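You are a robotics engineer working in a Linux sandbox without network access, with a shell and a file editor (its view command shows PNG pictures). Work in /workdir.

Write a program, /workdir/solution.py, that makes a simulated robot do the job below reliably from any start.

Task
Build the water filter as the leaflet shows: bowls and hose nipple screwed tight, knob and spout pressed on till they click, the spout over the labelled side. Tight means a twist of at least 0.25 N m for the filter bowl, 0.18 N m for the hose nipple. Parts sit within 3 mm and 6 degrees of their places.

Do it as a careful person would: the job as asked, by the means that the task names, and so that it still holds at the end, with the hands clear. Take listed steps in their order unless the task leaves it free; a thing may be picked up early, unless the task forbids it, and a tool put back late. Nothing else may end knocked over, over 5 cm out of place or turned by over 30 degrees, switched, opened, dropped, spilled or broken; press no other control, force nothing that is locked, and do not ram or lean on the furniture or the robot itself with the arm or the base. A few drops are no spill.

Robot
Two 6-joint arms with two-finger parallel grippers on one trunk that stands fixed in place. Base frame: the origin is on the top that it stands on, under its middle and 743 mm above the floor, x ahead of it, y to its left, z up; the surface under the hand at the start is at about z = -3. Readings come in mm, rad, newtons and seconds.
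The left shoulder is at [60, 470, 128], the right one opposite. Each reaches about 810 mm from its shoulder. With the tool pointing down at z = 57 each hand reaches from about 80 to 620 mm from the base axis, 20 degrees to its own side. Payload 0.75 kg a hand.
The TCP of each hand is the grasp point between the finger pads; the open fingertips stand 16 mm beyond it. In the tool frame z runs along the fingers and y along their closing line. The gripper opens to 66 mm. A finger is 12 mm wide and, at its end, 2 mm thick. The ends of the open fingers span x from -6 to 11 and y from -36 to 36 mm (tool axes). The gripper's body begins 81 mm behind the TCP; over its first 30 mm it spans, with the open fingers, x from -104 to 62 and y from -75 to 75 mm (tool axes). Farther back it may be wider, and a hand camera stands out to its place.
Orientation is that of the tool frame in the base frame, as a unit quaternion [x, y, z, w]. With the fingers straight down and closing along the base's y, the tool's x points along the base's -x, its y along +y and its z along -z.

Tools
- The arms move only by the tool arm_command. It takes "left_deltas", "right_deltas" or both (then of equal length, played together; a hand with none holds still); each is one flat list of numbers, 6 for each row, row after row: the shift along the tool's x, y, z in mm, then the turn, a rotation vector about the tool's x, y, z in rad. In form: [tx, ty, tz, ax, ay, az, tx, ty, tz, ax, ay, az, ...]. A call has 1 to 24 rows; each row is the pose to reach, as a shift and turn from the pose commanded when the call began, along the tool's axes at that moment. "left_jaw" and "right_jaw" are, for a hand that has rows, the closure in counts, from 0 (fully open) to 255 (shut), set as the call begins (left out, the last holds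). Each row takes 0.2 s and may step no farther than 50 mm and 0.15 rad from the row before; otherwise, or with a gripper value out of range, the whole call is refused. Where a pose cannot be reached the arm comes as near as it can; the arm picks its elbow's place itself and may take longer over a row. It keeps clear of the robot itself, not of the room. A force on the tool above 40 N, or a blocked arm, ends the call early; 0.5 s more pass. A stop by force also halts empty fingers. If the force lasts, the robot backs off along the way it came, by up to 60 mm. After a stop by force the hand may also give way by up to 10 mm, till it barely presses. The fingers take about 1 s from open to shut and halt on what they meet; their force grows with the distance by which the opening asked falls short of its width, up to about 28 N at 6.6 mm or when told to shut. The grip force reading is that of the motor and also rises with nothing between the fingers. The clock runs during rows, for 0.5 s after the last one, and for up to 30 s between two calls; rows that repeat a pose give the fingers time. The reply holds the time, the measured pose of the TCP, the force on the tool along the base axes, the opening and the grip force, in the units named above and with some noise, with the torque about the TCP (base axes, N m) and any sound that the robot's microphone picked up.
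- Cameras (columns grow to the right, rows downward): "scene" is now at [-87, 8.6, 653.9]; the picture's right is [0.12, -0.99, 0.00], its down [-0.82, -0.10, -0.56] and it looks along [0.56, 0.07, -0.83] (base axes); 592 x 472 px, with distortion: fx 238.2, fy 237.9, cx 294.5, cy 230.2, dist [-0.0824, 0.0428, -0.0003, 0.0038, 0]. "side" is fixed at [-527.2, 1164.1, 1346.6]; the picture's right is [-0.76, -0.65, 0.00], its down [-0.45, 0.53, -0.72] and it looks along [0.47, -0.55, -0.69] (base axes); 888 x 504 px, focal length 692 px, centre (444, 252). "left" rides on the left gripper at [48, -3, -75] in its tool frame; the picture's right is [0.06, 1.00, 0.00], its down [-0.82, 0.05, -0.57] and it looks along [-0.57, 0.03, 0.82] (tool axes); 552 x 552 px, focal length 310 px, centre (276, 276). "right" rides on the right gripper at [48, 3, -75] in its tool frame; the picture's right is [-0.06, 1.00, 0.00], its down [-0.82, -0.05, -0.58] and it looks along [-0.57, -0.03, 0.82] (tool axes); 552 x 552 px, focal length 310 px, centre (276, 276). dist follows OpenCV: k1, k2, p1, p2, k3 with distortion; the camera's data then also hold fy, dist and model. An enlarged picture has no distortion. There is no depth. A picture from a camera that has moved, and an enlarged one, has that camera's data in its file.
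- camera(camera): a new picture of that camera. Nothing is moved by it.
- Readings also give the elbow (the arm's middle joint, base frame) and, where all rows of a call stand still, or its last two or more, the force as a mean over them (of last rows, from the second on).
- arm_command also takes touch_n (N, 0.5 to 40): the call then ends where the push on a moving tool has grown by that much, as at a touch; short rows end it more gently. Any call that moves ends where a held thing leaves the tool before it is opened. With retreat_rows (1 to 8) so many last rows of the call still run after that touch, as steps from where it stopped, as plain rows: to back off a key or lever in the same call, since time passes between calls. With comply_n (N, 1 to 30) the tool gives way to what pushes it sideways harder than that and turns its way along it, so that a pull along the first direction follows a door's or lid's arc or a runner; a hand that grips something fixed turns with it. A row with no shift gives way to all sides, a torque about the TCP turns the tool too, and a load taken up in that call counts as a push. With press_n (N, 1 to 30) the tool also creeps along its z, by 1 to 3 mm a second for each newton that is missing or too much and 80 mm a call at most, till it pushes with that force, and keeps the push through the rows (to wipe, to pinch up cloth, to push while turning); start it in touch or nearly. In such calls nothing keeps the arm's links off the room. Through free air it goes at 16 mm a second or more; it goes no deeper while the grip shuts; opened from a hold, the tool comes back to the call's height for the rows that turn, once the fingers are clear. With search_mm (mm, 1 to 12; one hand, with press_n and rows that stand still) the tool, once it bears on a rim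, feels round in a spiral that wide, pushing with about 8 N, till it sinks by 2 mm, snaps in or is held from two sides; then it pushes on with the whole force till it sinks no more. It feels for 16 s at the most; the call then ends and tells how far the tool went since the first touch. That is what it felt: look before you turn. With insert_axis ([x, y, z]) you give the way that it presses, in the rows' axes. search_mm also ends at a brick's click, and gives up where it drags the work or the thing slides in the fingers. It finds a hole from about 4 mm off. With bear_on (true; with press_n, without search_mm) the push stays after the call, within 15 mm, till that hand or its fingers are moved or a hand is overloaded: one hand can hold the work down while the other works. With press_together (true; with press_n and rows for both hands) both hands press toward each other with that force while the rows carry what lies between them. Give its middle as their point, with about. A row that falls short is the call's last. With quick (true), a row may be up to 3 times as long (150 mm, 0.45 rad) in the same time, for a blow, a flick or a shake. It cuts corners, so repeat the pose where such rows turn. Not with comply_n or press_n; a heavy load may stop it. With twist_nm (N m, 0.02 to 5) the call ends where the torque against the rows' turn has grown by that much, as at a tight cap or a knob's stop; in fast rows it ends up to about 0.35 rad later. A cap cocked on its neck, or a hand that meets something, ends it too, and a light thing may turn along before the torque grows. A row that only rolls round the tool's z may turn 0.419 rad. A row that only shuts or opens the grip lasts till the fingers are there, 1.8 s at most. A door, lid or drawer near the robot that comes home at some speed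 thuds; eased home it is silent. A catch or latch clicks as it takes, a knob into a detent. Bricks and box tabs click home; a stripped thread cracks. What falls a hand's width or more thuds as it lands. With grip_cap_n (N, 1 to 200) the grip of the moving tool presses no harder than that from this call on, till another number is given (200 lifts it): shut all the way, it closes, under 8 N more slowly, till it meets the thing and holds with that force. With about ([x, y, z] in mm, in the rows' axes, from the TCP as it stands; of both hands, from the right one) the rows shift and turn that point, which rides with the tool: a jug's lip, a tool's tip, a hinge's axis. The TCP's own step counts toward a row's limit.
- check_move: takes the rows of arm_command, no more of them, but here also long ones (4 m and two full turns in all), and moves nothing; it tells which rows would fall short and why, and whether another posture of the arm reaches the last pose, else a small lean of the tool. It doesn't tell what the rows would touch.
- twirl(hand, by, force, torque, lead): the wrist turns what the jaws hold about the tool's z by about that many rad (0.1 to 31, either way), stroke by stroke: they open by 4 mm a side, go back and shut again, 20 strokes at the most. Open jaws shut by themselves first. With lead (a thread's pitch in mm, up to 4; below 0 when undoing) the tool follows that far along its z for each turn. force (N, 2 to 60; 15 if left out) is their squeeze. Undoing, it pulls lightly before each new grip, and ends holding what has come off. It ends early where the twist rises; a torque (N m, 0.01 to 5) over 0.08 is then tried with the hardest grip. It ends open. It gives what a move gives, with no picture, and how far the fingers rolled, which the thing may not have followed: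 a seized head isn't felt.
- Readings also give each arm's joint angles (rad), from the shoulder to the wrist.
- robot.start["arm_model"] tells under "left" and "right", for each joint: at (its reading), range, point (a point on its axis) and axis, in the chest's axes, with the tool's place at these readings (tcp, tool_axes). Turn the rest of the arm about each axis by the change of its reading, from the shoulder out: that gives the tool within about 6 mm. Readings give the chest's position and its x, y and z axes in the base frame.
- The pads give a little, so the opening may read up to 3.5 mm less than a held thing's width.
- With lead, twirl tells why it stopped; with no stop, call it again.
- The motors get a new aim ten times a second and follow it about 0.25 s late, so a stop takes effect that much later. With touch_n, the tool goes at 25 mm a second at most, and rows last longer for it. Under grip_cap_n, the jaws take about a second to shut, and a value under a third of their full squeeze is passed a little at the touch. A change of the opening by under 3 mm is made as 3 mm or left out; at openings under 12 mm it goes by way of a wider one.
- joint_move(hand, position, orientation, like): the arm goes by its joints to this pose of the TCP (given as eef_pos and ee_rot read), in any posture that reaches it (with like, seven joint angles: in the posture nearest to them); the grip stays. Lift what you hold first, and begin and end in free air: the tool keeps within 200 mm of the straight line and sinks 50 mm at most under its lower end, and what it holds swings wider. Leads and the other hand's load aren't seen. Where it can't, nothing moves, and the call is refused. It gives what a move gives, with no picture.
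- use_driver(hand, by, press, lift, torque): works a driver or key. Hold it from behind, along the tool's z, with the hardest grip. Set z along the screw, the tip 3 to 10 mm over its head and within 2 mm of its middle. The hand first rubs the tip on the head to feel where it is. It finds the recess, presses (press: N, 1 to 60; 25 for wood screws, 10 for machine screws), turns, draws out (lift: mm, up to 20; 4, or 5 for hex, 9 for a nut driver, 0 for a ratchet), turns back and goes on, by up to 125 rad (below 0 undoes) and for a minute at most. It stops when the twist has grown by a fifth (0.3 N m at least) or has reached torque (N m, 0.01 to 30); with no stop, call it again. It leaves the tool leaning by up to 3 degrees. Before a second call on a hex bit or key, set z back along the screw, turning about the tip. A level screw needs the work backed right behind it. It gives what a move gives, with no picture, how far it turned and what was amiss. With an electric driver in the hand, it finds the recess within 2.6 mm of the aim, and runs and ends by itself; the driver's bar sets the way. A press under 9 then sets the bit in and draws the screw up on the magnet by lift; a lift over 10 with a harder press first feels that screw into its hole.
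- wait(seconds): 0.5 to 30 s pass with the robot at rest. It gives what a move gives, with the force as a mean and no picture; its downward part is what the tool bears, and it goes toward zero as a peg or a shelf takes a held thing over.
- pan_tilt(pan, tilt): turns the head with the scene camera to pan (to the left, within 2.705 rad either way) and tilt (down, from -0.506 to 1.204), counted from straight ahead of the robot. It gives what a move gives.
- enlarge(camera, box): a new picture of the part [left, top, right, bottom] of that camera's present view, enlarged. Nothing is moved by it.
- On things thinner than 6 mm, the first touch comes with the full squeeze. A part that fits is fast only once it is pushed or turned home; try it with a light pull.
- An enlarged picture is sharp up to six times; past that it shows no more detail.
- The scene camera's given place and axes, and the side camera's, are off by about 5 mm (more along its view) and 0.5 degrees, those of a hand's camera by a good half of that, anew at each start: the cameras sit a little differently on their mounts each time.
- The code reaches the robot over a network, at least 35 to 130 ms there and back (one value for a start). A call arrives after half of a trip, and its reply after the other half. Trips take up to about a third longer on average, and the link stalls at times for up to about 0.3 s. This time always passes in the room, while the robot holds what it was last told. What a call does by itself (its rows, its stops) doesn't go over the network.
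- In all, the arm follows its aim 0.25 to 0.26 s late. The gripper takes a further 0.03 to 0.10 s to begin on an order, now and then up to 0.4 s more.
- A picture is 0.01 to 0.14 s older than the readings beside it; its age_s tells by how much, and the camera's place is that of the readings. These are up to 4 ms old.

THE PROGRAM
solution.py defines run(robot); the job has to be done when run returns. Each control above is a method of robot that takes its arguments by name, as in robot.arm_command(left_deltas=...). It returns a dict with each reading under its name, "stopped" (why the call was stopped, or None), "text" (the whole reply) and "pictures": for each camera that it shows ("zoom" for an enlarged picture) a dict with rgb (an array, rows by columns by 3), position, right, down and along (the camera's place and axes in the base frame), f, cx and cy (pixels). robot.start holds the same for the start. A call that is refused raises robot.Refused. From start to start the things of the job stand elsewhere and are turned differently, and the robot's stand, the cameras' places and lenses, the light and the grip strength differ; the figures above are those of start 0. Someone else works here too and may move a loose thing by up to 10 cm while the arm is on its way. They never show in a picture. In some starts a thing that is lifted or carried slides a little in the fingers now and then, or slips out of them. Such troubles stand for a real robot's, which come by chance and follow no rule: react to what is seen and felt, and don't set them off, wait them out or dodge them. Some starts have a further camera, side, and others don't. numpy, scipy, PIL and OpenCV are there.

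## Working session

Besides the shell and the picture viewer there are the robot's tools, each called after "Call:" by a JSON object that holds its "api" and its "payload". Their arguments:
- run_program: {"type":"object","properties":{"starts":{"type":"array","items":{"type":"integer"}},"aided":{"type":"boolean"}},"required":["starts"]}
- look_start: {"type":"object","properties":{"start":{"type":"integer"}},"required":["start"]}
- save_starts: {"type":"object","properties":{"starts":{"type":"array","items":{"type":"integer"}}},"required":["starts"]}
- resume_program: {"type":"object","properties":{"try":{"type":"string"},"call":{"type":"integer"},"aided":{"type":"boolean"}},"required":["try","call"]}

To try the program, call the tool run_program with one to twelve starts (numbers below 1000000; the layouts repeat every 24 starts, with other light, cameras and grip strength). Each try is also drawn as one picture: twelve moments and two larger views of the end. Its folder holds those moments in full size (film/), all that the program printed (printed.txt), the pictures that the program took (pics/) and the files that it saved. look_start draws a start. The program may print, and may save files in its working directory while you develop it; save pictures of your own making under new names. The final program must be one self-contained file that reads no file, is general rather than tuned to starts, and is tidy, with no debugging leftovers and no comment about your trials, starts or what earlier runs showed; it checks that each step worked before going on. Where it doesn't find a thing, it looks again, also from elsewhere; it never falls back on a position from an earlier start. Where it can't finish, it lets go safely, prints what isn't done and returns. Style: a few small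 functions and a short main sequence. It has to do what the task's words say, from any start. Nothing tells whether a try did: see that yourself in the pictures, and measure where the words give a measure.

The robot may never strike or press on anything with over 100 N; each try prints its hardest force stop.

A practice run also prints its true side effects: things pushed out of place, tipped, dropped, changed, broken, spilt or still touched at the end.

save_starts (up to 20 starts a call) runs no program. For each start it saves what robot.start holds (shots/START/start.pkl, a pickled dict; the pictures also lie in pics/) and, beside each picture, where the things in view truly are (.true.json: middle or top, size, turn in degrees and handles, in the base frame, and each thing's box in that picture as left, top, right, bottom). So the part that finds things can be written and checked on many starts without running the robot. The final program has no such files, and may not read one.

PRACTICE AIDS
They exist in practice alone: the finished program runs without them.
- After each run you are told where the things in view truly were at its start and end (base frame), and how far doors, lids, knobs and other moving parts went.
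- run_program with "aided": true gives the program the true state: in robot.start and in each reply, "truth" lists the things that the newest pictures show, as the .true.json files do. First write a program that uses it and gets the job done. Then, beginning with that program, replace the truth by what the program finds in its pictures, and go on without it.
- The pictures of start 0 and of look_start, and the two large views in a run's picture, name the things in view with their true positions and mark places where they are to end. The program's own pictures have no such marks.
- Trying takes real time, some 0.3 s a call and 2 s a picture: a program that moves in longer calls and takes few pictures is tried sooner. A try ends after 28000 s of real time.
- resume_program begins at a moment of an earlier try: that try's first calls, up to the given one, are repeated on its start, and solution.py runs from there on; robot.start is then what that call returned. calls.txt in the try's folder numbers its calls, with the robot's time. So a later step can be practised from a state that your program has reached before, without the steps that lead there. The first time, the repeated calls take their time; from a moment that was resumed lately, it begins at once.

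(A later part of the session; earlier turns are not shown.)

```bash
cd /workdir && cat src/b_see.py; cat dev/lib.py; cat dev/t_fallen.py; cat src/z_dev.py
```

```text
# ------------------------------------------------------------------ shapes
# A piece gives its outline as an eye sees it: points, and normals that point away from the piece.

def circle(count):
    angles = np.arange(count) * 2 * np.pi / count
    return np.c_[np.cos(angles), np.sin(angles), np.zeros(count)]


class Lathe:
    """A solid of revolution about z; its profile (radius, height) runs anticlockwise."""
    GRID = 4

    def __init__(self, profile, centre=(0, 0, 0), tinted=True):
        self.profile, self.centre, self.tinted = np.array(profile, float), np.array(centre, float), tinted
        self.sides = np.roll(self.profile, -1, 0) - self.profile
        self.normals = unit(self.sides[:, ::-1] * [1, -1])
        self.low = np.array([0, self.profile[:, 1].min() - 1])
        corners = np.round((self.profile - self.low) * self.GRID).astype(np.int32)
        self.section = cv2.fillPoly(np.zeros(corners.max(0)[::-1] + 3, np.uint8), [corners], 1)

    def hides(self, points, eye):
        middle = self.centre + [0, 0, self.profile[:, 1].mean()]
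        size, way = norm(self.profile - [0, self.profile[:, 1].mean()], axis=1).max(), unit(eye - points)
        steps = np.maximum(((middle - points) * way).sum(1)[:, None] + np.arange(-size, size, 1.3), 2)
        sight = points[:, None] - self.centre + way[:, None] * steps[..., None]
        cell = (np.stack([np.hypot(sight[..., 0], sight[..., 1]), sight[..., 2]], -1) - self.low) * self.GRID
        cell = np.clip(cell + 0.5, 0, np.array(self.section.shape[::-1]) - 1).astype(int)
        return self.section[cell[..., 1], cell[..., 0]].any(1)

    def outline(self, eye):
        local, up = eye - self.centre, np.array([0, 0, 1.0])
        found = []
        for (r, z), side, before, after in zip(self.profile, self.sides, np.roll(self.normals, 1, 0), self.normals):
            if r > 0 and before[0] * after[1] > before[1] * after[0] + 0.05:
                spokes = circle(int(16 + 1.5 * r))
                points = spokes * r + up * z
                sight = local - points
                faces = [spokes * n[0] + up * n[1] for n in (before, after)]
                facing = [(face * sight).sum(1) > 0 for face in faces]
                shows = (facing[0] != facing[1]) | (facing[0] & (before @ after < 0.4))
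                outward = unit(faces[0] + faces[1])
                normals = unit(np.cross(np.cross(up, spokes), sight))
                normals *= np.sign((normals * outward).sum(1))[:, None]
                found.append(np.c_[points, normals, outward][shows])
            if after[0] > 0.3 and norm(side) > 3:
                cosine = (after[0] * r - after[1] * (local[2] - z)) / (after[0] * norm(local[:2]) + 1e-9)
                steps = [r, z] + np.linspace(0, 1, int(norm(side) / 2.5) + 3)[1:-1, None] * side
                for sign in (-1, 1) if abs(cosine) < 1 else ():
                    angle = np.arctan2(local[1], local[0]) + sign * np.arccos(cosine)
                    plane = np.array([[np.cos(angle), np.sin(angle), 0], up])
                    found.append(np.c_[steps @ plane, np.tile(after @ plane, (len(steps), 2))])
        found = np.vstack(found)
        points = found[:, :3] + self.centre
        shows = ~self.hides(points + 0.5 * found[:, 6:], eye)
        return points[shows], found[shows, 3:6]


class Block:
    """A flat polygon, or a convex solid of which the given edges may show."""
    tinted = False

    def __init__(self, corners, edges=((0, 1), (1, 2), (2, 3), (3, 0)), spacing=7.0):
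        self.corners, self.edges, self.spacing = np.array(corners, float), edges, spacing

    def outline(self, eye):
        found = [np.zeros((0, 6))]
        for a, b in self.corners[np.array(self.edges)]:
            normal = unit(np.cross(b - a, eye - a))
            offsets = (self.corners - a) @ normal
            if offsets.min() > -1e-4 or offsets.max() < 1e-4:
                points = np.linspace(a, b, int(norm(b - a) / self.spacing) + 3)[1:-1]
                found.append(np.c_[points, np.tile(-np.sign(offsets.sum()) * normal, (len(points), 1))])
        return np.hsplit(np.vstack(found), 2)


class Tube:
    """A bent pipe."""
    tinted = False

    def __init__(self, line, radius):
        self.line, self.radius = np.array(line, float), radius

    def outline(self, eye):
        normals = unit(np.cross(np.gradient(self.line, axis=0), eye - self.line))
        normals = np.r_[normals, -normals]
        return np.r_[self.line, self.line] + self.radius * normals, normals


class Shape:
    """Pieces made to a scale; its core is some points inside the pieces that have its colour."""

    def __init__(self, pieces, colour='', scale=1.0):
        self.pieces, self.colour, self.scale = pieces, colour, scale
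        rims = [piece.outline(np.array([x, 0, 400])) for piece in pieces if piece.tinted for x in (-250, 250)]
        core = np.vstack([points - 1.8 * normals for points, normals in rims] or [np.zeros(3)])
        self.core = scale * core[::len(core) // 30 + 1]

    def outline(self, eye):
        points, normals = zip(*(piece.outline(eye / self.scale) for piece in self.pieces))
        return np.vstack(points) * self.scale, np.vstack(normals)

    def hides(self, points, eye):
        solids = [piece for piece in self.pieces if isinstance(piece, Lathe)]
        return np.any([solid.hides(points / self.scale, eye / self.scale) for solid in solids], 0)


def rectangle(x0, x1, y0, y1, z):
    return [(x0, y0, z), (x1, y0, z), (x1, y1, z), (x0, y1, z)]


def finger_section(opening, back):
    """The corners of the left finger's cross-section, so far back from its tip, in tool axes."""
    return np.array(rectangle(-1.55 - 0.356 * back, 8.61 + 0.195 * back, opening / 2 + 0.12 + 0.098 * back,
                              opening / 2 + 0.94 + 0.461 * back, 17.06 - back))


def fingers(opening, length):
    corners = np.r_[finger_section(opening, 0), finger_section(opening, length)]
    edges = [(k, (k + 1) % 4) for k in range(4)] + [(k, k + 4) for k in range(4)]
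    return Shape([Block(corners * [1, side, 1], edges, 1.5) for side in (1, -1)])


# ------------------------------------------------------------------ pictures

COLOURS = {  # hue in degrees, saturation and value: each from, to
    'blue': ((185, 255), (0.35, 1), (0.12, 1)),
    'green': ((75, 175), (0.3, 1), (0.1, 1)),
    'red': ((335, 388), (0.5, 1), (0.15, 1)),
    'orange': ((355, 405), (0.45, 1), (0.2, 1)),
    'black': ((0, 360), (0, 1), (0, 0.3)),
    'grey': ((0, 360), (0, 0.3), (0.13, 0.8)),
    'white': ((0, 360), (0, 0.35), (0.3, 1)),
    '': ((0, 360), (0, 1), (0, 1)),
}


class View:
    """An undistorted picture with the pose of its camera; it should show at `least` that share of a thing."""

    def __init__(self, picture, pose, least=0.7):
        self.pose, self.focal, self.least = pose, picture['f'], least
        self.centre = np.array([picture['cx'], picture['cy']]) - 0.5
        self.rgb = cv2.GaussianBlur(picture['rgb'].astype(np.float32), (0, 0), 0.8)
        self.clear = np.zeros(self.rgb.shape[:2], np.uint8)
        self.clear[4:-4, 4:-4] = 1
        self.blockers, self.layers = [], {}

    def project(self, points):
        local = (points - origin(self.pose)) @ self.pose[:3, :3]
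        return local[..., :2] / np.maximum(local[..., 2:], 5) * self.focal + self.centre

    def density(self, point):
        """Pixels per mm at a point."""
        return self.focal / max((point - origin(self.pose)) @ self.pose[:3, 2], 30)

    def mask(self, corners):
        hull = cv2.convexHull(np.round(self.project(corners)).astype(np.int32))
        cv2.fillConvexPoly(self.clear, hull, 0)
        cv2.polylines(self.clear, [hull], True, 0, int(1.6 * self.density(corners[0])) + 3)

    def read(self, layer, pixels):
        x, y = (np.clip(pixels[..., k] + 0.5, 0, layer.shape[1 - k] - 1).astype(int) for k in (0, 1))
        return layer[y, x]

    def shows(self, points):
        return self.read(self.clear, self.project(points)) > 0

    def tint(self, colour):
        if colour not in self.layers:
            hue, saturation, value = cv2.split(cv2.cvtColor(self.rgb / 255, cv2.COLOR_RGB2HSV))
            (h0, h1), (s0, s1), (v0, v1) = COLOURS[colour]
            self.layers[colour] = (((hue - h0) % 360 <= h1 - h0) & (s0 <= saturation) & (saturation <= s1)
                                   & (v0 <= value) & (value <= v1))
        return self.layers[colour]

    def agreement(self, pixels, across, blur):
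        """From -1 to 1: how well the edges near the pixels run square to the directions `across`."""
        blur = 1.5 ** round(np.log(max(blur, 1)) / np.log(1.5))
        if blur not in self.layers:
            slope = (cv2.Sobel(self.rgb, -1, 1, 0) + 1j * cv2.Sobel(self.rgb, -1, 0, 1)) / 8
            square = (slope ** 2).sum(2)
            sums = np.dstack([square.real, square.imag, (abs(slope) ** 2).sum(2)]).astype(np.float32)
            sums = cv2.GaussianBlur(sums, (0, 0), blur)
            self.layers[blur] = np.int8(np.round(127 * sums[..., :2] / (sums[..., 2:] + 6 + 14 / blur)))
        grain, square = self.read(self.layers[blur], pixels), (across @ [1, 1j]) ** 2 / 127
        return grain[..., 0] * square.real + grain[..., 1] * square.imag

    def outline(self, shape, pose):
        """The points of the shape's unhidden outline, and its normals in the picture."""
        points, normals = shape.outline(origin(inv(pose) @ self.pose))
        shows = np.ones(len(points), bool)
        for blocker, place in self.blockers:
            seen_from = inv(place)
            shows &= ~blocker.hides(apply(seen_from @ pose, points + 0.5 * normals), origin(seen_from @ self.pose))
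        points, normals = points[shows], normals[shows]
        across = self.project(apply(pose, points + 0.1 * normals)) - self.project(apply(pose, points))
        return points, unit(across)


def colour_match(view, shape, poses):
    """Scores, up to 1, for how much of the shape has its colour at each pose."""
    pixels = view.project(apply(poses, shape.core))
    clear = view.read(view.clear, pixels)
    tinted = clear * view.read(view.tint(shape.colour), pixels)
    share = tinted.sum(-1) / np.maximum(clear.sum(-1), 0.4 * len(shape.core))
    return np.minimum(share / 0.7, 1) if shape.colour else np.ones_like(share)


def match(view, shape, poses, slack):
    """Scores, up to 1, for how well the shape fits the picture at many like poses, within `slack` mm."""
    middle = poses[len(poses) // 2]
    points, across = (column[::len(column) // 90 + 1] for column in view.outline(shape, middle))
    pixels = view.project(apply(poses, points))
    clear = view.read(view.clear, pixels)
    agreement = (clear * view.agreement(pixels, across, slack * view.density(origin(middle)))).sum(1)
    return agreement / np.maximum(clear.sum(1), max(view.least * len(points), 10)) * colour_match(view, shape, poses)


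def search(view, shape, pose, grid, count, slack=1.5):
    """The best `count` scores and poses for the shape, shifted from a pose by each point of a grid."""
    grid = grid[view.shows(grid + apply(pose, shape.core).mean(0))]
    blocks, found = grid // 45 @ [1000, 1, 0], []
    for block in np.unique(blocks):
        poses = shift(*grid[blocks == block].T) @ pose
        poses = poses[colour_match(view, shape, poses) > 0.5]
        if len(poses):
            scores = match(view, shape, poses, slack)
            found.append((scores.max(), poses[scores.argmax()].copy()))
    return [(score, pose) for score, pose in apart(found)[:count] if score > 0.15]


def apart(found, gap=25):
    """The (score, pose, ...) entries, best first, without those that lie close to a better one."""
    kept = []
    for entry in sorted(found, key=lambda entry: -entry[0]):
        if all(norm(origin(entry[1] - other[1])[:2]) > gap for other in kept):
            kept.append(entry)
    return kept


def hunt(views, shape, pose, spread, frame, slack):
    """A coarse fit: tries ever narrower clouds of poses, spread about `frame` by `spread`."""
    mean, cloud = np.zeros(6), np.diag(spread)
    for share in np.geomspace(slack, 0.7, 7):
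        tries = mean + RANDOM.normal(size=(1201, 6)) @ cloud
        tries[600] = mean
        poses = frame @ to_pose(tries) @ inv(frame) @ pose
        kept = tries[np.argsort(sum(match(view, shape, poses, share) for view in views))[-40:]]
        mean, cloud = kept.mean(0), 1.2 * np.linalg.cholesky(np.cov(kept.T) + np.diag(0.02 * spread + 1e-7) ** 2).T
    return frame @ to_pose(mean) @ inv(frame) @ pose


@dataclass
class Edges:
    """Outline points, and where their edges were found in a picture."""
    view: View
    points: np.ndarray
    pixels: np.ndarray
    across: np.ndarray
    density: float
    expected: float

    def misses(self, pose):
        """How far, in mm, the points at this pose lie from their edges."""
        return ((self.view.project(apply(pose, self.points)) - self.pixels) * self.across).sum(1) / self.density


def find_edges(view, shape, pose, reach):
    points, across = view.outline(shape, pose)
    density = view.density(apply(pose, points).mean(0) if len(points) else origin(pose))
    pixels = view.project(apply(pose, points))
    clear = view.read(view.clear, pixels) > 0
    expected = max(clear.sum(), 0.35 * len(points), 15)
    points, across, pixels = points[clear], across[clear], pixels[clear]
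    if not len(points):
        return Edges(view, points, pixels, across, density, expected)
    span = max(1.5, reach * density)
    steps = np.arange(-int(2 * span) - 3, int(2 * span) + 4) / 2
    line = (pixels[:, None] + across[:, None] * steps[:, None]).astype(np.float32)
    colours = cv2.remap(view.rgb, line, None, cv2.INTER_LINEAR, borderMode=cv2.BORDER_REPLICATE)
    jump = norm(colours[:, 4:] - colours[:, :-4], axis=2)
    left, peak, right, steps = jump[:, :-2], jump[:, 1:-1], jump[:, 2:], steps[3:-3]
    merit = (peak >= left) * (peak >= right) * peak / (peak + 15) * (1 - 0.4 * (steps / span) ** 2)
    pick = np.arange(len(points)), merit.argmax(1)
    between = 0.25 * (left - right)[pick] / np.minimum((left - 2 * peak + right)[pick], -1e-6)
    pixels = pixels + across * (steps[pick[1]] + np.clip(between, -0.5, 0.5))[:, None]
    good = (merit[pick] > 0.2) & (view.agreement(pixels, across, 1.5) > 0.2) & (view.read(view.clear, pixels) > 0)
    return Edges(view, points[good], pixels[good], across[good], density, expected)


def refine(views, shape, pose, spread, frame=None, reaches=(2.5, 1.6, 1.0, 0.6)):
    """Fits a pose to the edges; it is known within `spread` about `frame`. Also gives the share of edges that fit."""
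    frame = pose if frame is None else frame
    rest = inv(frame) @ pose

    def posed(x):
        return frame @ to_pose(x * spread) @ rest

    x = np.zeros(6)
    for reach in reaches:
        found = [find_edges(view, shape, posed(x), reach) for view in views]
        grains = [max(0.2, 0.25 * reach, 0.5 / edges.density) for edges in found]
        x = solve(lambda x: np.concatenate([edges.misses(posed(x)) / (1.5 * grain)
                                            for edges, grain in zip(found, grains)]), x, 0.7, 2)
    fits = sum((abs(edges.misses(posed(x))) < 2 * grain).sum() for edges, grain in zip(found, grains))
    return posed(x), fits / sum(edges.expected for edges in found)

import os; os.environ['OMP_NUM_THREADS']='1'; os.environ['OPENBLAS_NUM_THREADS']='1'
import pickle, sys, re, glob, time, numpy as np
sys.path.insert(0,'/workdir')
for _f in sorted(glob.glob('/workdir/src/[a-w]_*.py')): exec(compile(open(_f).read(), _f, 'exec'))
np.set_printoptions(precision=2, suppress=True, linewidth=200)
from mont import mont
class FakeRobot:
    class Refused(Exception): pass
    start = pickle.load(open('/workdir/shots/0/start.pkl','rb'))
def restore(job, st):
    job.head, job.scale, job.rack, job.stand, job.scene_pose = (st[k] for k in ('head','scale','rack','stand','scene_pose'))
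    job.leaflet = Solid(**st['leaflet']) if 'leaflet' in st else Solid(shift(570, job.head[1, 3] + 100, job.table) @ LEAFLET_LEAN @ shift(154), 10, -150, 10, (154, 215))
    for a,e,b,g in zip(job.arms, st['errors'], st['brackets'], st['gains']): a.errors, a.bracket, a.camera.gain = e, b, g
    for p,(pose,fitted) in zip(job.parts, st['parts']): p.pose, p.fitted, p.lost = pose, fitted, pose is None
    return job
def load(run): return pickle.load(open(glob.glob('/workdir/runs/%s/log.pkl' % run)[0],'rb'))
def sub(path, old, new):
    path = glob.glob('/workdir/src/%s*.py' % path)[0]
    s = open(path).read(); assert s.count(old) == 1, (path, old, s.count(old)); open(path, 'w').write(s.replace(old, new))
def view_of(D, entry, scale):
    k, pose, blockers = entry; d = D['views'][k]
    v = View(dict(d, rgb=np.zeros((8,8,3))), pose); v.rgb = cv2.imdecode(d['jpg'], 1).astype(np.float32) / .8; v.clear = cv2.imdecode(d['clear'], 0)
    v.blockers = [(Shape(PIECES[f], '', scale), p) for f, p in blockers]; return v
def draw(v,S,p,size=300,half=None,dots=True):
    P,_=v.outline(S,p); uv=v.project(apply(p,P if len(P) else S.core)); lo,hi=uv.min(0),uv.max(0); m=(lo+hi)/2; h=half or (hi-lo).max()*.7; k=size/2/h
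    im=cv2.warpAffine(np.clip(v.rgb,0,255).astype(np.uint8),np.array([[k,0,size/2-m[0]*k],[0,k,size/2-m[1]*k]]),(size,size))
    for u,c in zip((uv-m)*k+size/2,v.read(v.clear,uv)) if dots else (): cv2.circle(im,tuple(np.round(u*16).astype(int)),14,(0,255,0) if c else (255,0,255),-1,cv2.LINE_AA,4)
    return im
def shape_of(f): return Shape(PIECES[f['form']], f['colour'], f['scale'])
def label(im, text): cv2.putText(im, text, (3, 12), 0, .4, (0,0,0), 3); cv2.putText(im, text, (3, 12), 0, .4, (255,255,0), 1); return im
def sheet(ims, out='/workdir/tmp/s.png', cols=5):
    ims = list(ims); ims += [np.zeros_like(ims[0])] * (-len(ims) % cols if len(ims) > cols else 0)
    cv2.imwrite(out, np.vstack([np.hstack(ims[i:i+cols]) for i in range(0, len(ims), cols)])[..., ::-1])
TN = {'sieve':'sieve','nipple':'nipple','seal':'seal','cartridge':'cartridge','plug':'plug','bowl':'bowl','knob':'knob','spout':'spout'}
HT = {k.form: k.height for k in KINDS.values()}
def chosen(D):
    out = []
    for n in sorted({f['n'] for f in D['fits'] if 'best_fit' in f['by']}):
        f = max((f for f in D['fits'] if f['n'] == n and 'best_fit' in f['by']), key=lambda f: (f.get('chosen', 0), f.get('score', 0)))
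        f['what'] = next(b for b in f['by'][f['by'].index('best_fit') + 1:] if b not in ('examine', 'check_place', '<genexpr>', '<listcomp>')); f['first'] = next(g for g in D['fits'] if g['n'] == n and 'best_fit' in g['by'])
        c = next(c for c in D['calls'] if c['n'] == n); f['mid'] = origin(f['pose'] @ shift(z=HT[f['form']] * f['scale'] / 2))
        T = [t for t in c['r'].get('truth') or [] if f['form'] in t['name']]
        f['truth'] = min(T, key=lambda t: norm(t['centre'] - f['mid'])) if T else None
        out.append(f)
    return out
def true_frame(F):
    A = np.array([f['mid'] for f in F if f['truth'] and f['what'] != 'check_hold' and f['form'] != 'spout']); B = np.array([f['truth']['centre'] for f in F if f['truth'] and f['what'] != 'check_hold' and f['form'] != 'spout'])
    c = A.mean(0); x = solve(lambda x: (apply(shift(*c) @ to_pose(x * [20,20,20,.004,.004,.01]) @ shift(*-c), B) - A).ravel() / .5, np.zeros(6), 100, 3)
    x = solve(lambda x: (apply(shift(*c) @ to_pose(x * [20,20,20,.004,.004,.01]) @ shift(*-c), B) - A).ravel() / .5, x, 2, 5)
    return shift(*c) @ to_pose(x * [20,20,20,.004,.004,.01]) @ shift(*-c)
exec(open('/workdir/dev/lib.py').read())
n=int(sys.argv[1])
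D=pickle.load(open(f'/workdir/runs/014_start{n}/tiles.pkl','rb')); V=[View(p,camera_pose(p)) for p,t in D[:8]]
find_leaflet=lambda job: (lambda st: Solid(**dict(st['leaflet'], pose=job.head @ inv(st['head']) @ st['leaflet']['pose'])))(load('028_start%d' % (n + 120))['states'][0])
job=Job(FakeRobot); job.scene=Camera(job.link,'scene',D[0][0]); job.scene_pose=V[0].pose
table_views=lambda job: [View(dict(p,rgb=p['rgb']*job.scene.gain),job.scene_pose) for p,t in D[:8]]; del V; find_head(job); survey(job); V=table_views(job)
job.setbacks=1; ims=[]
for k in map(int, sys.argv[2:]):
    p=job.parts[k]; t=time.time(); F=apart(fallen(job,V,Part(p.name,p.kind,None,origin(p.pose)))); print(n,p.name[:4],'%.0fs'%(time.time()-t),*['%.2f %s %d;'%(s/p.kind.usual,origin(q).round(),round(lean(q)/DEG)) for s,q in F[:3]],flush=True)
    for s,q in F[:5]:
        S=job.shape(p.kind.form); v=max(V,key=lambda v: v.shows(apply(q,S.core)).sum()); ims.append(label(draw(v,S,q),'%.2f'%(s/p.kind.usual)))
sheet(ims,'/workdir/tmp/s%d.png'%n)


# ---- development only
import resource, pickle, sys, time, traceback, base64
np.set_printoptions(precision=1, suppress=True, linewidth=200)
DEV = dict(n=0, t=0, views=[], fits=[], calls=[], truth=[], job=None, states=[])
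LOG = open('log.txt', 'w')
def say(*a): print('[%d %.0fs]' % (DEV['n'], DEV['t']), *a, file=LOG, flush=True)
def stack(k=6):
    f = sys._getframe(2); names = []
    while f and len(names) < k:
        if f.f_code.co_name not in names[-1:] and f.f_code.co_name != 'wrapped': names.append(f.f_code.co_name)
        f = f.f_back
    return names
def hook(owner, name, before=None, after=None):
    space = globals() if owner is None else None
    inner = space[name] if owner is None else getattr(owner, name)
    def wrapped(*a, **k):
        memo = before(*a, **k) if before else None
        out = inner(*a, **k)
        if after: after(out, memo, *a, **k)
        return out
    if owner is None: space[name] = wrapped
    else: setattr(owner, name, wrapped)
def a_call(r, memo, self, control, **kw):
    DEV['n'] += 1; DEV['t'] = self.readings['t']
    if r.get('truth'): DEV['truth'] = r['truth']
    DEV['calls'].append(dict(n=DEV['n'], control=control, by=stack(), kw=kw, r={k: v for k, v in r.items() if k != 'pictures'}))
    news = [l for l in r['text'].split('\n') if control in ('arm_command', 'joint_move') and l and not l.startswith(('left_', 'right_', 'chest', 'head pan', 'left joints', 'right joints', 't:', 'stops so far'))]
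    if news or r.get('stopped'): say('NEWS', stack()[1:5], r.get('stopped'), news)
hook(Link, 'call', None, a_call)
def form(shape): return next((k for k, p in PIECES.items() if p is shape.pieces), 'fingers').replace('riser', 'spout')
def a_refine(out, memo, views, shape, pose, spread, frame=None, reaches=None):
    for v in views:
        if not hasattr(v, 'id'):
            v.id = len(DEV['views'])
            DEV['views'].append(dict(n=DEV['n'], f=v.focal, cx=v.centre[0] + .5, cy=v.centre[1] + .5, clear=cv2.imencode('.png', v.clear)[1], jpg=cv2.imencode('.jpg', np.clip(v.rgb * .8, 0, 255).astype(np.uint8), [1, 95, 7, 0x111111])[1]))
    DEV['fits'].append(dict(n=DEV['n'], by=stack(8), views=[(v.id, v.pose, [(form(s), p) for s, p in v.blockers]) for v in views], form=form(shape), colour=shape.colour, scale=shape.scale, start=pose, spread=spread, frame=frame, pose=out[0], share=out[1]))
hook(None, 'refine', None, a_refine)
hook(None, 'sighting', None, lambda out, memo, *a, **k: DEV['fits'][-1].update(score=out[0]))
hook(Job, '__init__', None, lambda out, memo, self, robot: DEV.update(job=self))
def state(job):
    return dict(n=DEV['n'], head=job.head, scale=job.scale, rack=job.rack, stand=job.stand, leaflet=vars(job.leaflet), scene_pose=job.scene_pose, errors=[a.errors for a in job.arms], brackets=[a.bracket for a in job.arms], gains=[a.camera.gain for a in job.arms] + [job.scene.gain], parts=[(p.pose, p.fitted) for p in job.parts], arms=[(a.aim, a.aim_known, a.opening, a.droop.copy(), a.friction.copy()) for a in job.arms])
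def b_fit(job, name, place):
    DEV['step'] = STEPS.index((name, place))
    if not job.setbacks: DEV['states'].append(state(job)); say('=== STEP', DEV['step'], name)
hook(None, 'fit', b_fit)
def tl(pose): return pose[:2, 2] / DEG
def a_examine(out, memo, job, arm, part=None, *a, **k):
    part = part or arm.part
    F = [f for f in DEV['fits'][-9:] if f['n'] == DEV['n']]
    for f in F: f['chosen'] = bool((origin(f['pose']) == origin(part.pose)).all()); f['pose'] = part.pose if f['chosen'] else f['pose']
    rel = inv(job.head) @ part.pose
    say(' see', stack()[0], part.name[:6], arm.name[0], 'score', ' '.join('%.2f' % f.get('score', 0) for f in F), 'moved', origin(part.pose - memo), 'tilt', tl(part.pose), 'head', origin(rel) / job.scale, 'gap %.1f' % arm.gap)
hook(None, 'examine', lambda job, arm, part, *a, **k: part.pose, a_examine)
hook(None, 'check_hold', lambda job, arm: arm.pose @ arm.held, a_examine)
hook(Arm, 'settle', lambda *a, **k: DEV['n'], lambda out, n, arm, goal, tip, *a, **k: say('   settle', stack()[0], DEV['n'] - n, arm.miss(goal, tip)))
hook(None, 'lower', None, lambda out, memo, arm, goal, *a, **k: say('  lowered', arm.miss(goal @ inv(arm.held), origin(arm.held)), 'F', arm.link.readings[arm.name + '_force']))
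hook(None, 'plan', None, lambda out, memo, job, part, *a: stack()[0] == 'grasp' and say(' take', part.name, out[1].name, origin(part.pose), 'lean %.0f' % (lean(part.pose) / DEG), 'cost %.1f tilt %.2f' % (out[0], np.arctan2(-out[2][0, 2], -out[2][2, 2]))))
hook(None, 'take_stock', lambda job, *a, **k: [(p.pose, p.lost) for p in job.parts], lambda out, memo, job, views, thorough=False: sum(m[1] for m in memo) < 16 and say(' STOCK', len(views), [(p.name, 'LOST') if p.lost else (p.name, origin(p.pose), round(lean(p.pose) / DEG)) for p, (pose, was) in zip(job.parts, memo) if was or norm(origin(pose - p.pose)) > 5]))
hook(None, 'check_hold', None, lambda out, memo, job, arm: out > 2.5 and say(' SLIP %.1f' % out, arm.part.name))
hook(Arm, 'push', None, lambda out, memo, arm, q, force: say('   push', force, arm.miss(arm.tool(q), PINCH), 'F', arm.link.readings[arm.name + '_force']))
hook(Arm, 'roll', lambda arm, *a, **k: arm.q, lambda out, q, arm, *a, **k: k and say('   rolled %.2f' % (arm.q - q)[5], 'z %.1f' % ((arm.pose - DEV['job'].head)[2, 3] / DEV['job'].scale), 'F', arm.link.readings[arm.name + '_force'], 'M', arm.link.readings[arm.name + '_ft_torque'], arm.gap))
hook(None, 'track_head', lambda job: job.head, lambda out, h, job: say('  head', stack()[0], 'score', *['%.2f' % f['score'] for f in DEV['fits'][-4:] if f['n'] == DEV['n']], np.array2string(to_vector(inv(DEV['states'][0]['head']) @ job.head)[[0, 1, 5]] / [1, 1, DEG], precision=2)))
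hook(None, 'tighten', lambda *a: DEV['n'], lambda out, n, job, arm, part: say('  tightened', part.name, '%.2f' % out, *['%.2f/%.0f' % (c['r'][arm.name + '_ft_torque'][2], c['r'][arm.name + '_opening']) for c in DEV['calls'] if c['n'] > n and c['by'][1] == 'tighten']))
hook(None, 'find_leaflet', None, lambda out, memo, job: say(' leaflet', origin(out.pose @ shift(-out.half[0])), out.half, DEV['fits'][-1].get('score')))
hook(Trouble, '__init__', lambda self, *a: say('TROUBLE', *a, stack()))
RESUME = None
def resumed(robot):
    st = pickle.loads(base64.b64decode(RESUME))
    pictures = {name: robot.camera(camera=name)['pictures'][name] for name in ('left', 'right', 'scene')}
    robot.start = dict(robot.wait(seconds=.5), pictures=pictures)
    DEV['n'] = st['n'] + 4
    global get_bearings
    def get_bearings(job):
        job.head, job.scale, job.rack, job.stand, job.scene_pose = (st[k] for k in ('head', 'scale', 'rack', 'stand', 'scene_pose'))
        job.leaflet = Solid(**st['leaflet']) if 'leaflet' in st else Solid(shift(530, 0, job.table) @ LEAFLET_LEAN, 0, -150, 0, (340, 900))
        job.scene = Camera(job.link, 'scene', pictures['scene']); job.scene.gain = st['gains'][2]
        for a, e, b, g, s in zip(job.arms, st['errors'], st['brackets'], st['gains'], st['arms']):
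            a.errors, a.bracket, a.camera.gain = e, b, g; a.aim, a.aim_known, a.opening, a.droop, a.friction = s
        for p, (pose, fitted) in zip(job.parts, st['parts']): p.pose, p.fitted, p.lost = pose, fitted, pose is None
    done = sum(f for _, f in st['parts'])
    global fit
    inner = fit
    def fit(job, name, place):
        if done <= STEPS.index((name, place)) < done + st['count']: inner(job, name, place)
_run = run
def run(robot):
    t0 = time.time()
    try:
        if RESUME: resumed(robot)
        _run(robot)
    except Exception: traceback.print_exc(file=LOG); print(traceback.format_exc()[-200:])
    job = DEV.pop('job'); DEV['state'] = state(job); pickle.dump(DEV, open('log.pkl', 'wb')); LOG.flush()
    print('real %.0f s, cpu %.0f, %d MB' % (time.time() - t0, time.process_time(), resource.getrusage(0).ru_maxrss / 1024))
```

```bash
cd /workdir && ls runs/037_start168 runs/037_start168/pics | head -30; grep -v NEWS runs/037_start168/log.txt | cut -c1-260 | tail -50
```

```text
runs/037_start168:
calls.txt
film
film.png
log.pkl
log.txt
pics
printed.txt
solution.py

runs/037_start168/pics:
000_left.json
000_left.png
000_right.json
000_right.png
000_scene.json
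000_scene.png
000_side.json
000_side.png
007_scene.json
007_scene.png
008_zoom.json
008_zoom.png
009_zoom.json
009_zoom.png
010_zoom.json
010_zoom.png
011_zoom.json
011_zoom.png
012_zoom.json
[193 560s]  STOCK 1 [('carbon cartridge', 'LOST')]
[195 574s]  STOCK 1 [('carbon cartridge', 'LOST')]
[198 599s]  STOCK 1 [('carbon cartridge', 'LOST')]
[200 607s]  STOCK 1 [('carbon cartridge', 'LOST')]
[200 607s] TROUBLE no carbon cartridge is in sight ['bring', 'fit', 'persist', 'run', '<module>', '_run_code']
[203 612s]   head reassess score 0.82 [ 0.04  0.   -0.01]
[211 612s]  STOCK 8 [('carbon cartridge', 'LOST')]
[213 646s]  STOCK 1 [('carbon cartridge', 'LOST')]
[216 667s]  STOCK 1 [('carbon cartridge', 'LOST')]
[218 685s]  STOCK 1 [('carbon cartridge', 'LOST')]
[220 699s]  STOCK 1 [('carbon cartridge', 'LOST')]
[223 711s]  STOCK 1 [('carbon cartridge', 'LOST')]
[225 725s]  STOCK 1 [('carbon cartridge', 'LOST')]
[227 729s]  STOCK 1 [('carbon cartridge', 'LOST')]
[230 763s]  STOCK 1 [('carbon cartridge', 'LOST')]
[232 776s]  STOCK 1 [('carbon cartridge', 'LOST')]
[234 793s]  STOCK 1 [('carbon cartridge', 'LOST')]
[237 811s]  STOCK 1 [('carbon cartridge', 'LOST')]
[239 828s]  STOCK 1 [('carbon cartridge', 'LOST')]
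[239 828s] TROUBLE no carbon cartridge is in sight ['bring', 'fit', 'persist', 'run', '<module>', '_run_code']
[242 833s]   head reassess score 0.82 [ 0.04  0.   -0.01]
[250 833s]  STOCK 8 [('carbon cartridge', 'LOST')]
[252 867s]  STOCK 1 [('carbon cartridge', 'LOST')]
[255 892s]  STOCK 1 [('carbon cartridge', 'LOST')]
[257 908s]  STOCK 1 [('carbon cartridge', 'LOST')]
[259 926s]  STOCK 1 [('carbon cartridge', 'LOST')]
[262 937s]  STOCK 1 [('carbon cartridge', 'LOST')]
[264 950s]  STOCK 1 [('carbon cartridge', 'LOST')]
[266 956s]  STOCK 1 [('carbon cartridge', 'LOST')]
[269 988s]  STOCK 1 [('carbon cartridge', 'LOST')]
[271 1016s]  STOCK 1 [('carbon cartridge', 'LOST')]
[273 1031s]  STOCK 1 [('carbon cartridge', 'LOST')]
[276 1050s]  STOCK 1 [('carbon cartridge', 'LOST')]
[278 1070s]  STOCK 1 [('carbon cartridge', 'LOST')]
[278 1070s] TROUBLE no carbon cartridge is in sight ['bring', 'fit', 'persist', 'run', '<module>', '_run_code']
[281 1082s]   head reassess score 0.82 [ 0.04  0.   -0.01]
[289 1082s]  STOCK 8 [('carbon cartridge', 'LOST')]
[291 1116s]  STOCK 1 [('carbon cartridge', 'LOST')]
[294 1146s]  STOCK 1 [('carbon cartridge', 'LOST')]
[296 1173s]  STOCK 1 [('carbon cartridge', 'LOST')]
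[298 1199s]  STOCK 1 [('carbon cartridge', 'LOST')]
[301 1216s]  STOCK 1 [('carbon cartridge', 'LOST')]
[303 1234s]  STOCK 1 [('carbon cartridge', 'LOST')]
[305 1245s]  STOCK 1 [('carbon cartridge', 'LOST')]
[308 1276s]  STOCK 1 [('carbon cartridge', 'LOST')]
[310 1309s]  STOCK 1 [('carbon cartridge', 'LOST')]
[312 1330s]  STOCK 1 [('carbon cartridge', 'LOST')]
[315 1343s]  STOCK 1 [('carbon cartridge', 'LOST')]
[317 1376s]  STOCK 1 [('carbon cartridge', 'LOST')]
[317 1376s] TROUBLE no carbon cartridge is in sight ['bring', 'fit', 'persist', 'run', '<module>', '_run_code']
```

```bash
cd /workdir && grep -v NEWS runs/037_start168/log.txt | cut -c1-260 | head -60 | tail -42; ls runs/037_start168/film
```

```text
[107 188s]  see check_place carbon l score 0.80 0.80 moved [-0.2 -0.4 -0. ] tilt [0.1 0. ] head [155.8 309.4 -39.3] gap 62.6
[109 190s]  see check_place carbon l score 0.77 0.77 moved [-0.1  0.  -0.2] tilt [ 0.2 -0. ] head [155.6 309.4 -39.5] gap 62.6
[109 190s]    settle grasp 0 [-0.9 -0.6 -0.5]
[114 196s]    settle close_on 4 [ 0.3 -0.2  1.1]
[116 198s]  see grasp carbon l score 0.80 0.79 moved [ 0.   0.1 -0. ] tilt [ 0.2 -0. ] head [155.7 309.5 -39.5] gap 43.9
[118 204s] TROUBLE the left arm was stopped: stopped in row 9 (left hand): the held thing left the tool; the commanded pose is now the measured one ['follow', 'travel', 'go', 'carry', 'put', 'move']
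[123 209s]   head reassess score 0.82 [ 0.04 -0.   -0.01]
[131 209s]  STOCK 8 [('carbon cartridge', 'LOST')]
[134 244s]  STOCK 1 [('carbon cartridge', 'LOST')]
[137 264s]  STOCK 1 [('carbon cartridge', 'LOST')]
[139 285s]  STOCK 1 [('carbon cartridge', 'LOST')]
[141 302s]  STOCK 1 [('carbon cartridge', 'LOST')]
[144 309s]  STOCK 1 [('carbon cartridge', 'LOST')]
[146 313s]  STOCK 1 [('carbon cartridge', 'LOST')]
[148 318s]  STOCK 1 [('carbon cartridge', 'LOST')]
[151 335s]  STOCK 1 [('carbon cartridge', 'LOST'), ('bowl', array([411.7,  43.1,  -4.2]), 0)]
[153 352s]  STOCK 1 [('seal', array([253.2, 498.5,  -4.2]), 0), ('carbon cartridge', 'LOST')]
[155 374s]  STOCK 1 [('seal', array([246.5, 485.1,  12.5]), 0), ('carbon cartridge', 'LOST')]
[158 382s]  STOCK 1 [('carbon cartridge', 'LOST')]
[160 386s]  STOCK 1 [('carbon cartridge', 'LOST')]
[160 386s] TROUBLE no carbon cartridge is in sight ['bring', 'fit', 'persist', 'run', '<module>', '_run_code']
[163 391s]   head reassess score 0.82 [ 0.04  0.   -0.01]
[171 391s]  STOCK 8 [('carbon cartridge', 'LOST'), ('bowl', array([504.6, -22.6,  -4.3]), 0)]
[173 426s]  STOCK 1 [('carbon cartridge', 'LOST')]
[176 453s]  STOCK 1 [('carbon cartridge', 'LOST')]
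[178 481s]  STOCK 1 [('carbon cartridge', 'LOST')]
[180 495s]  STOCK 1 [('carbon cartridge', 'LOST')]
[183 507s]  STOCK 1 [('carbon cartridge', 'LOST')]
[185 517s]  STOCK 1 [('carbon cartridge', 'LOST')]
[187 524s]  STOCK 1 [('carbon cartridge', 'LOST')]
[191 540s]  STOCK 1 [('carbon cartridge', 'LOST'), ('spout', array([ 326.2, -318.4,   15.7]), 2)]
[193 560s]  STOCK 1 [('carbon cartridge', 'LOST')]
[195 574s]  STOCK 1 [('carbon cartridge', 'LOST')]
[198 599s]  STOCK 1 [('carbon cartridge', 'LOST')]
[200 607s]  STOCK 1 [('carbon cartridge', 'LOST')]
[200 607s] TROUBLE no carbon cartridge is in sight ['bring', 'fit', 'persist', 'run', '<module>', '_run_code']
[203 612s]   head reassess score 0.82 [ 0.04  0.   -0.01]
[211 612s]  STOCK 8 [('carbon cartridge', 'LOST')]
[213 646s]  STOCK 1 [('carbon cartridge', 'LOST')]
[216 667s]  STOCK 1 [('carbon cartridge', 'LOST')]
[218 685s]  STOCK 1 [('carbon cartridge', 'LOST')]
[220 699s]  STOCK 1 [('carbon cartridge', 'LOST')]
00_0s.png
01_36s.png
02_81s.png
03_114s.png
04_159s.png
05_261s.png
06_352s.png
07_536s.png
08_685s.png
09_867s.png
10_1273s.png
11_1393s.png
```

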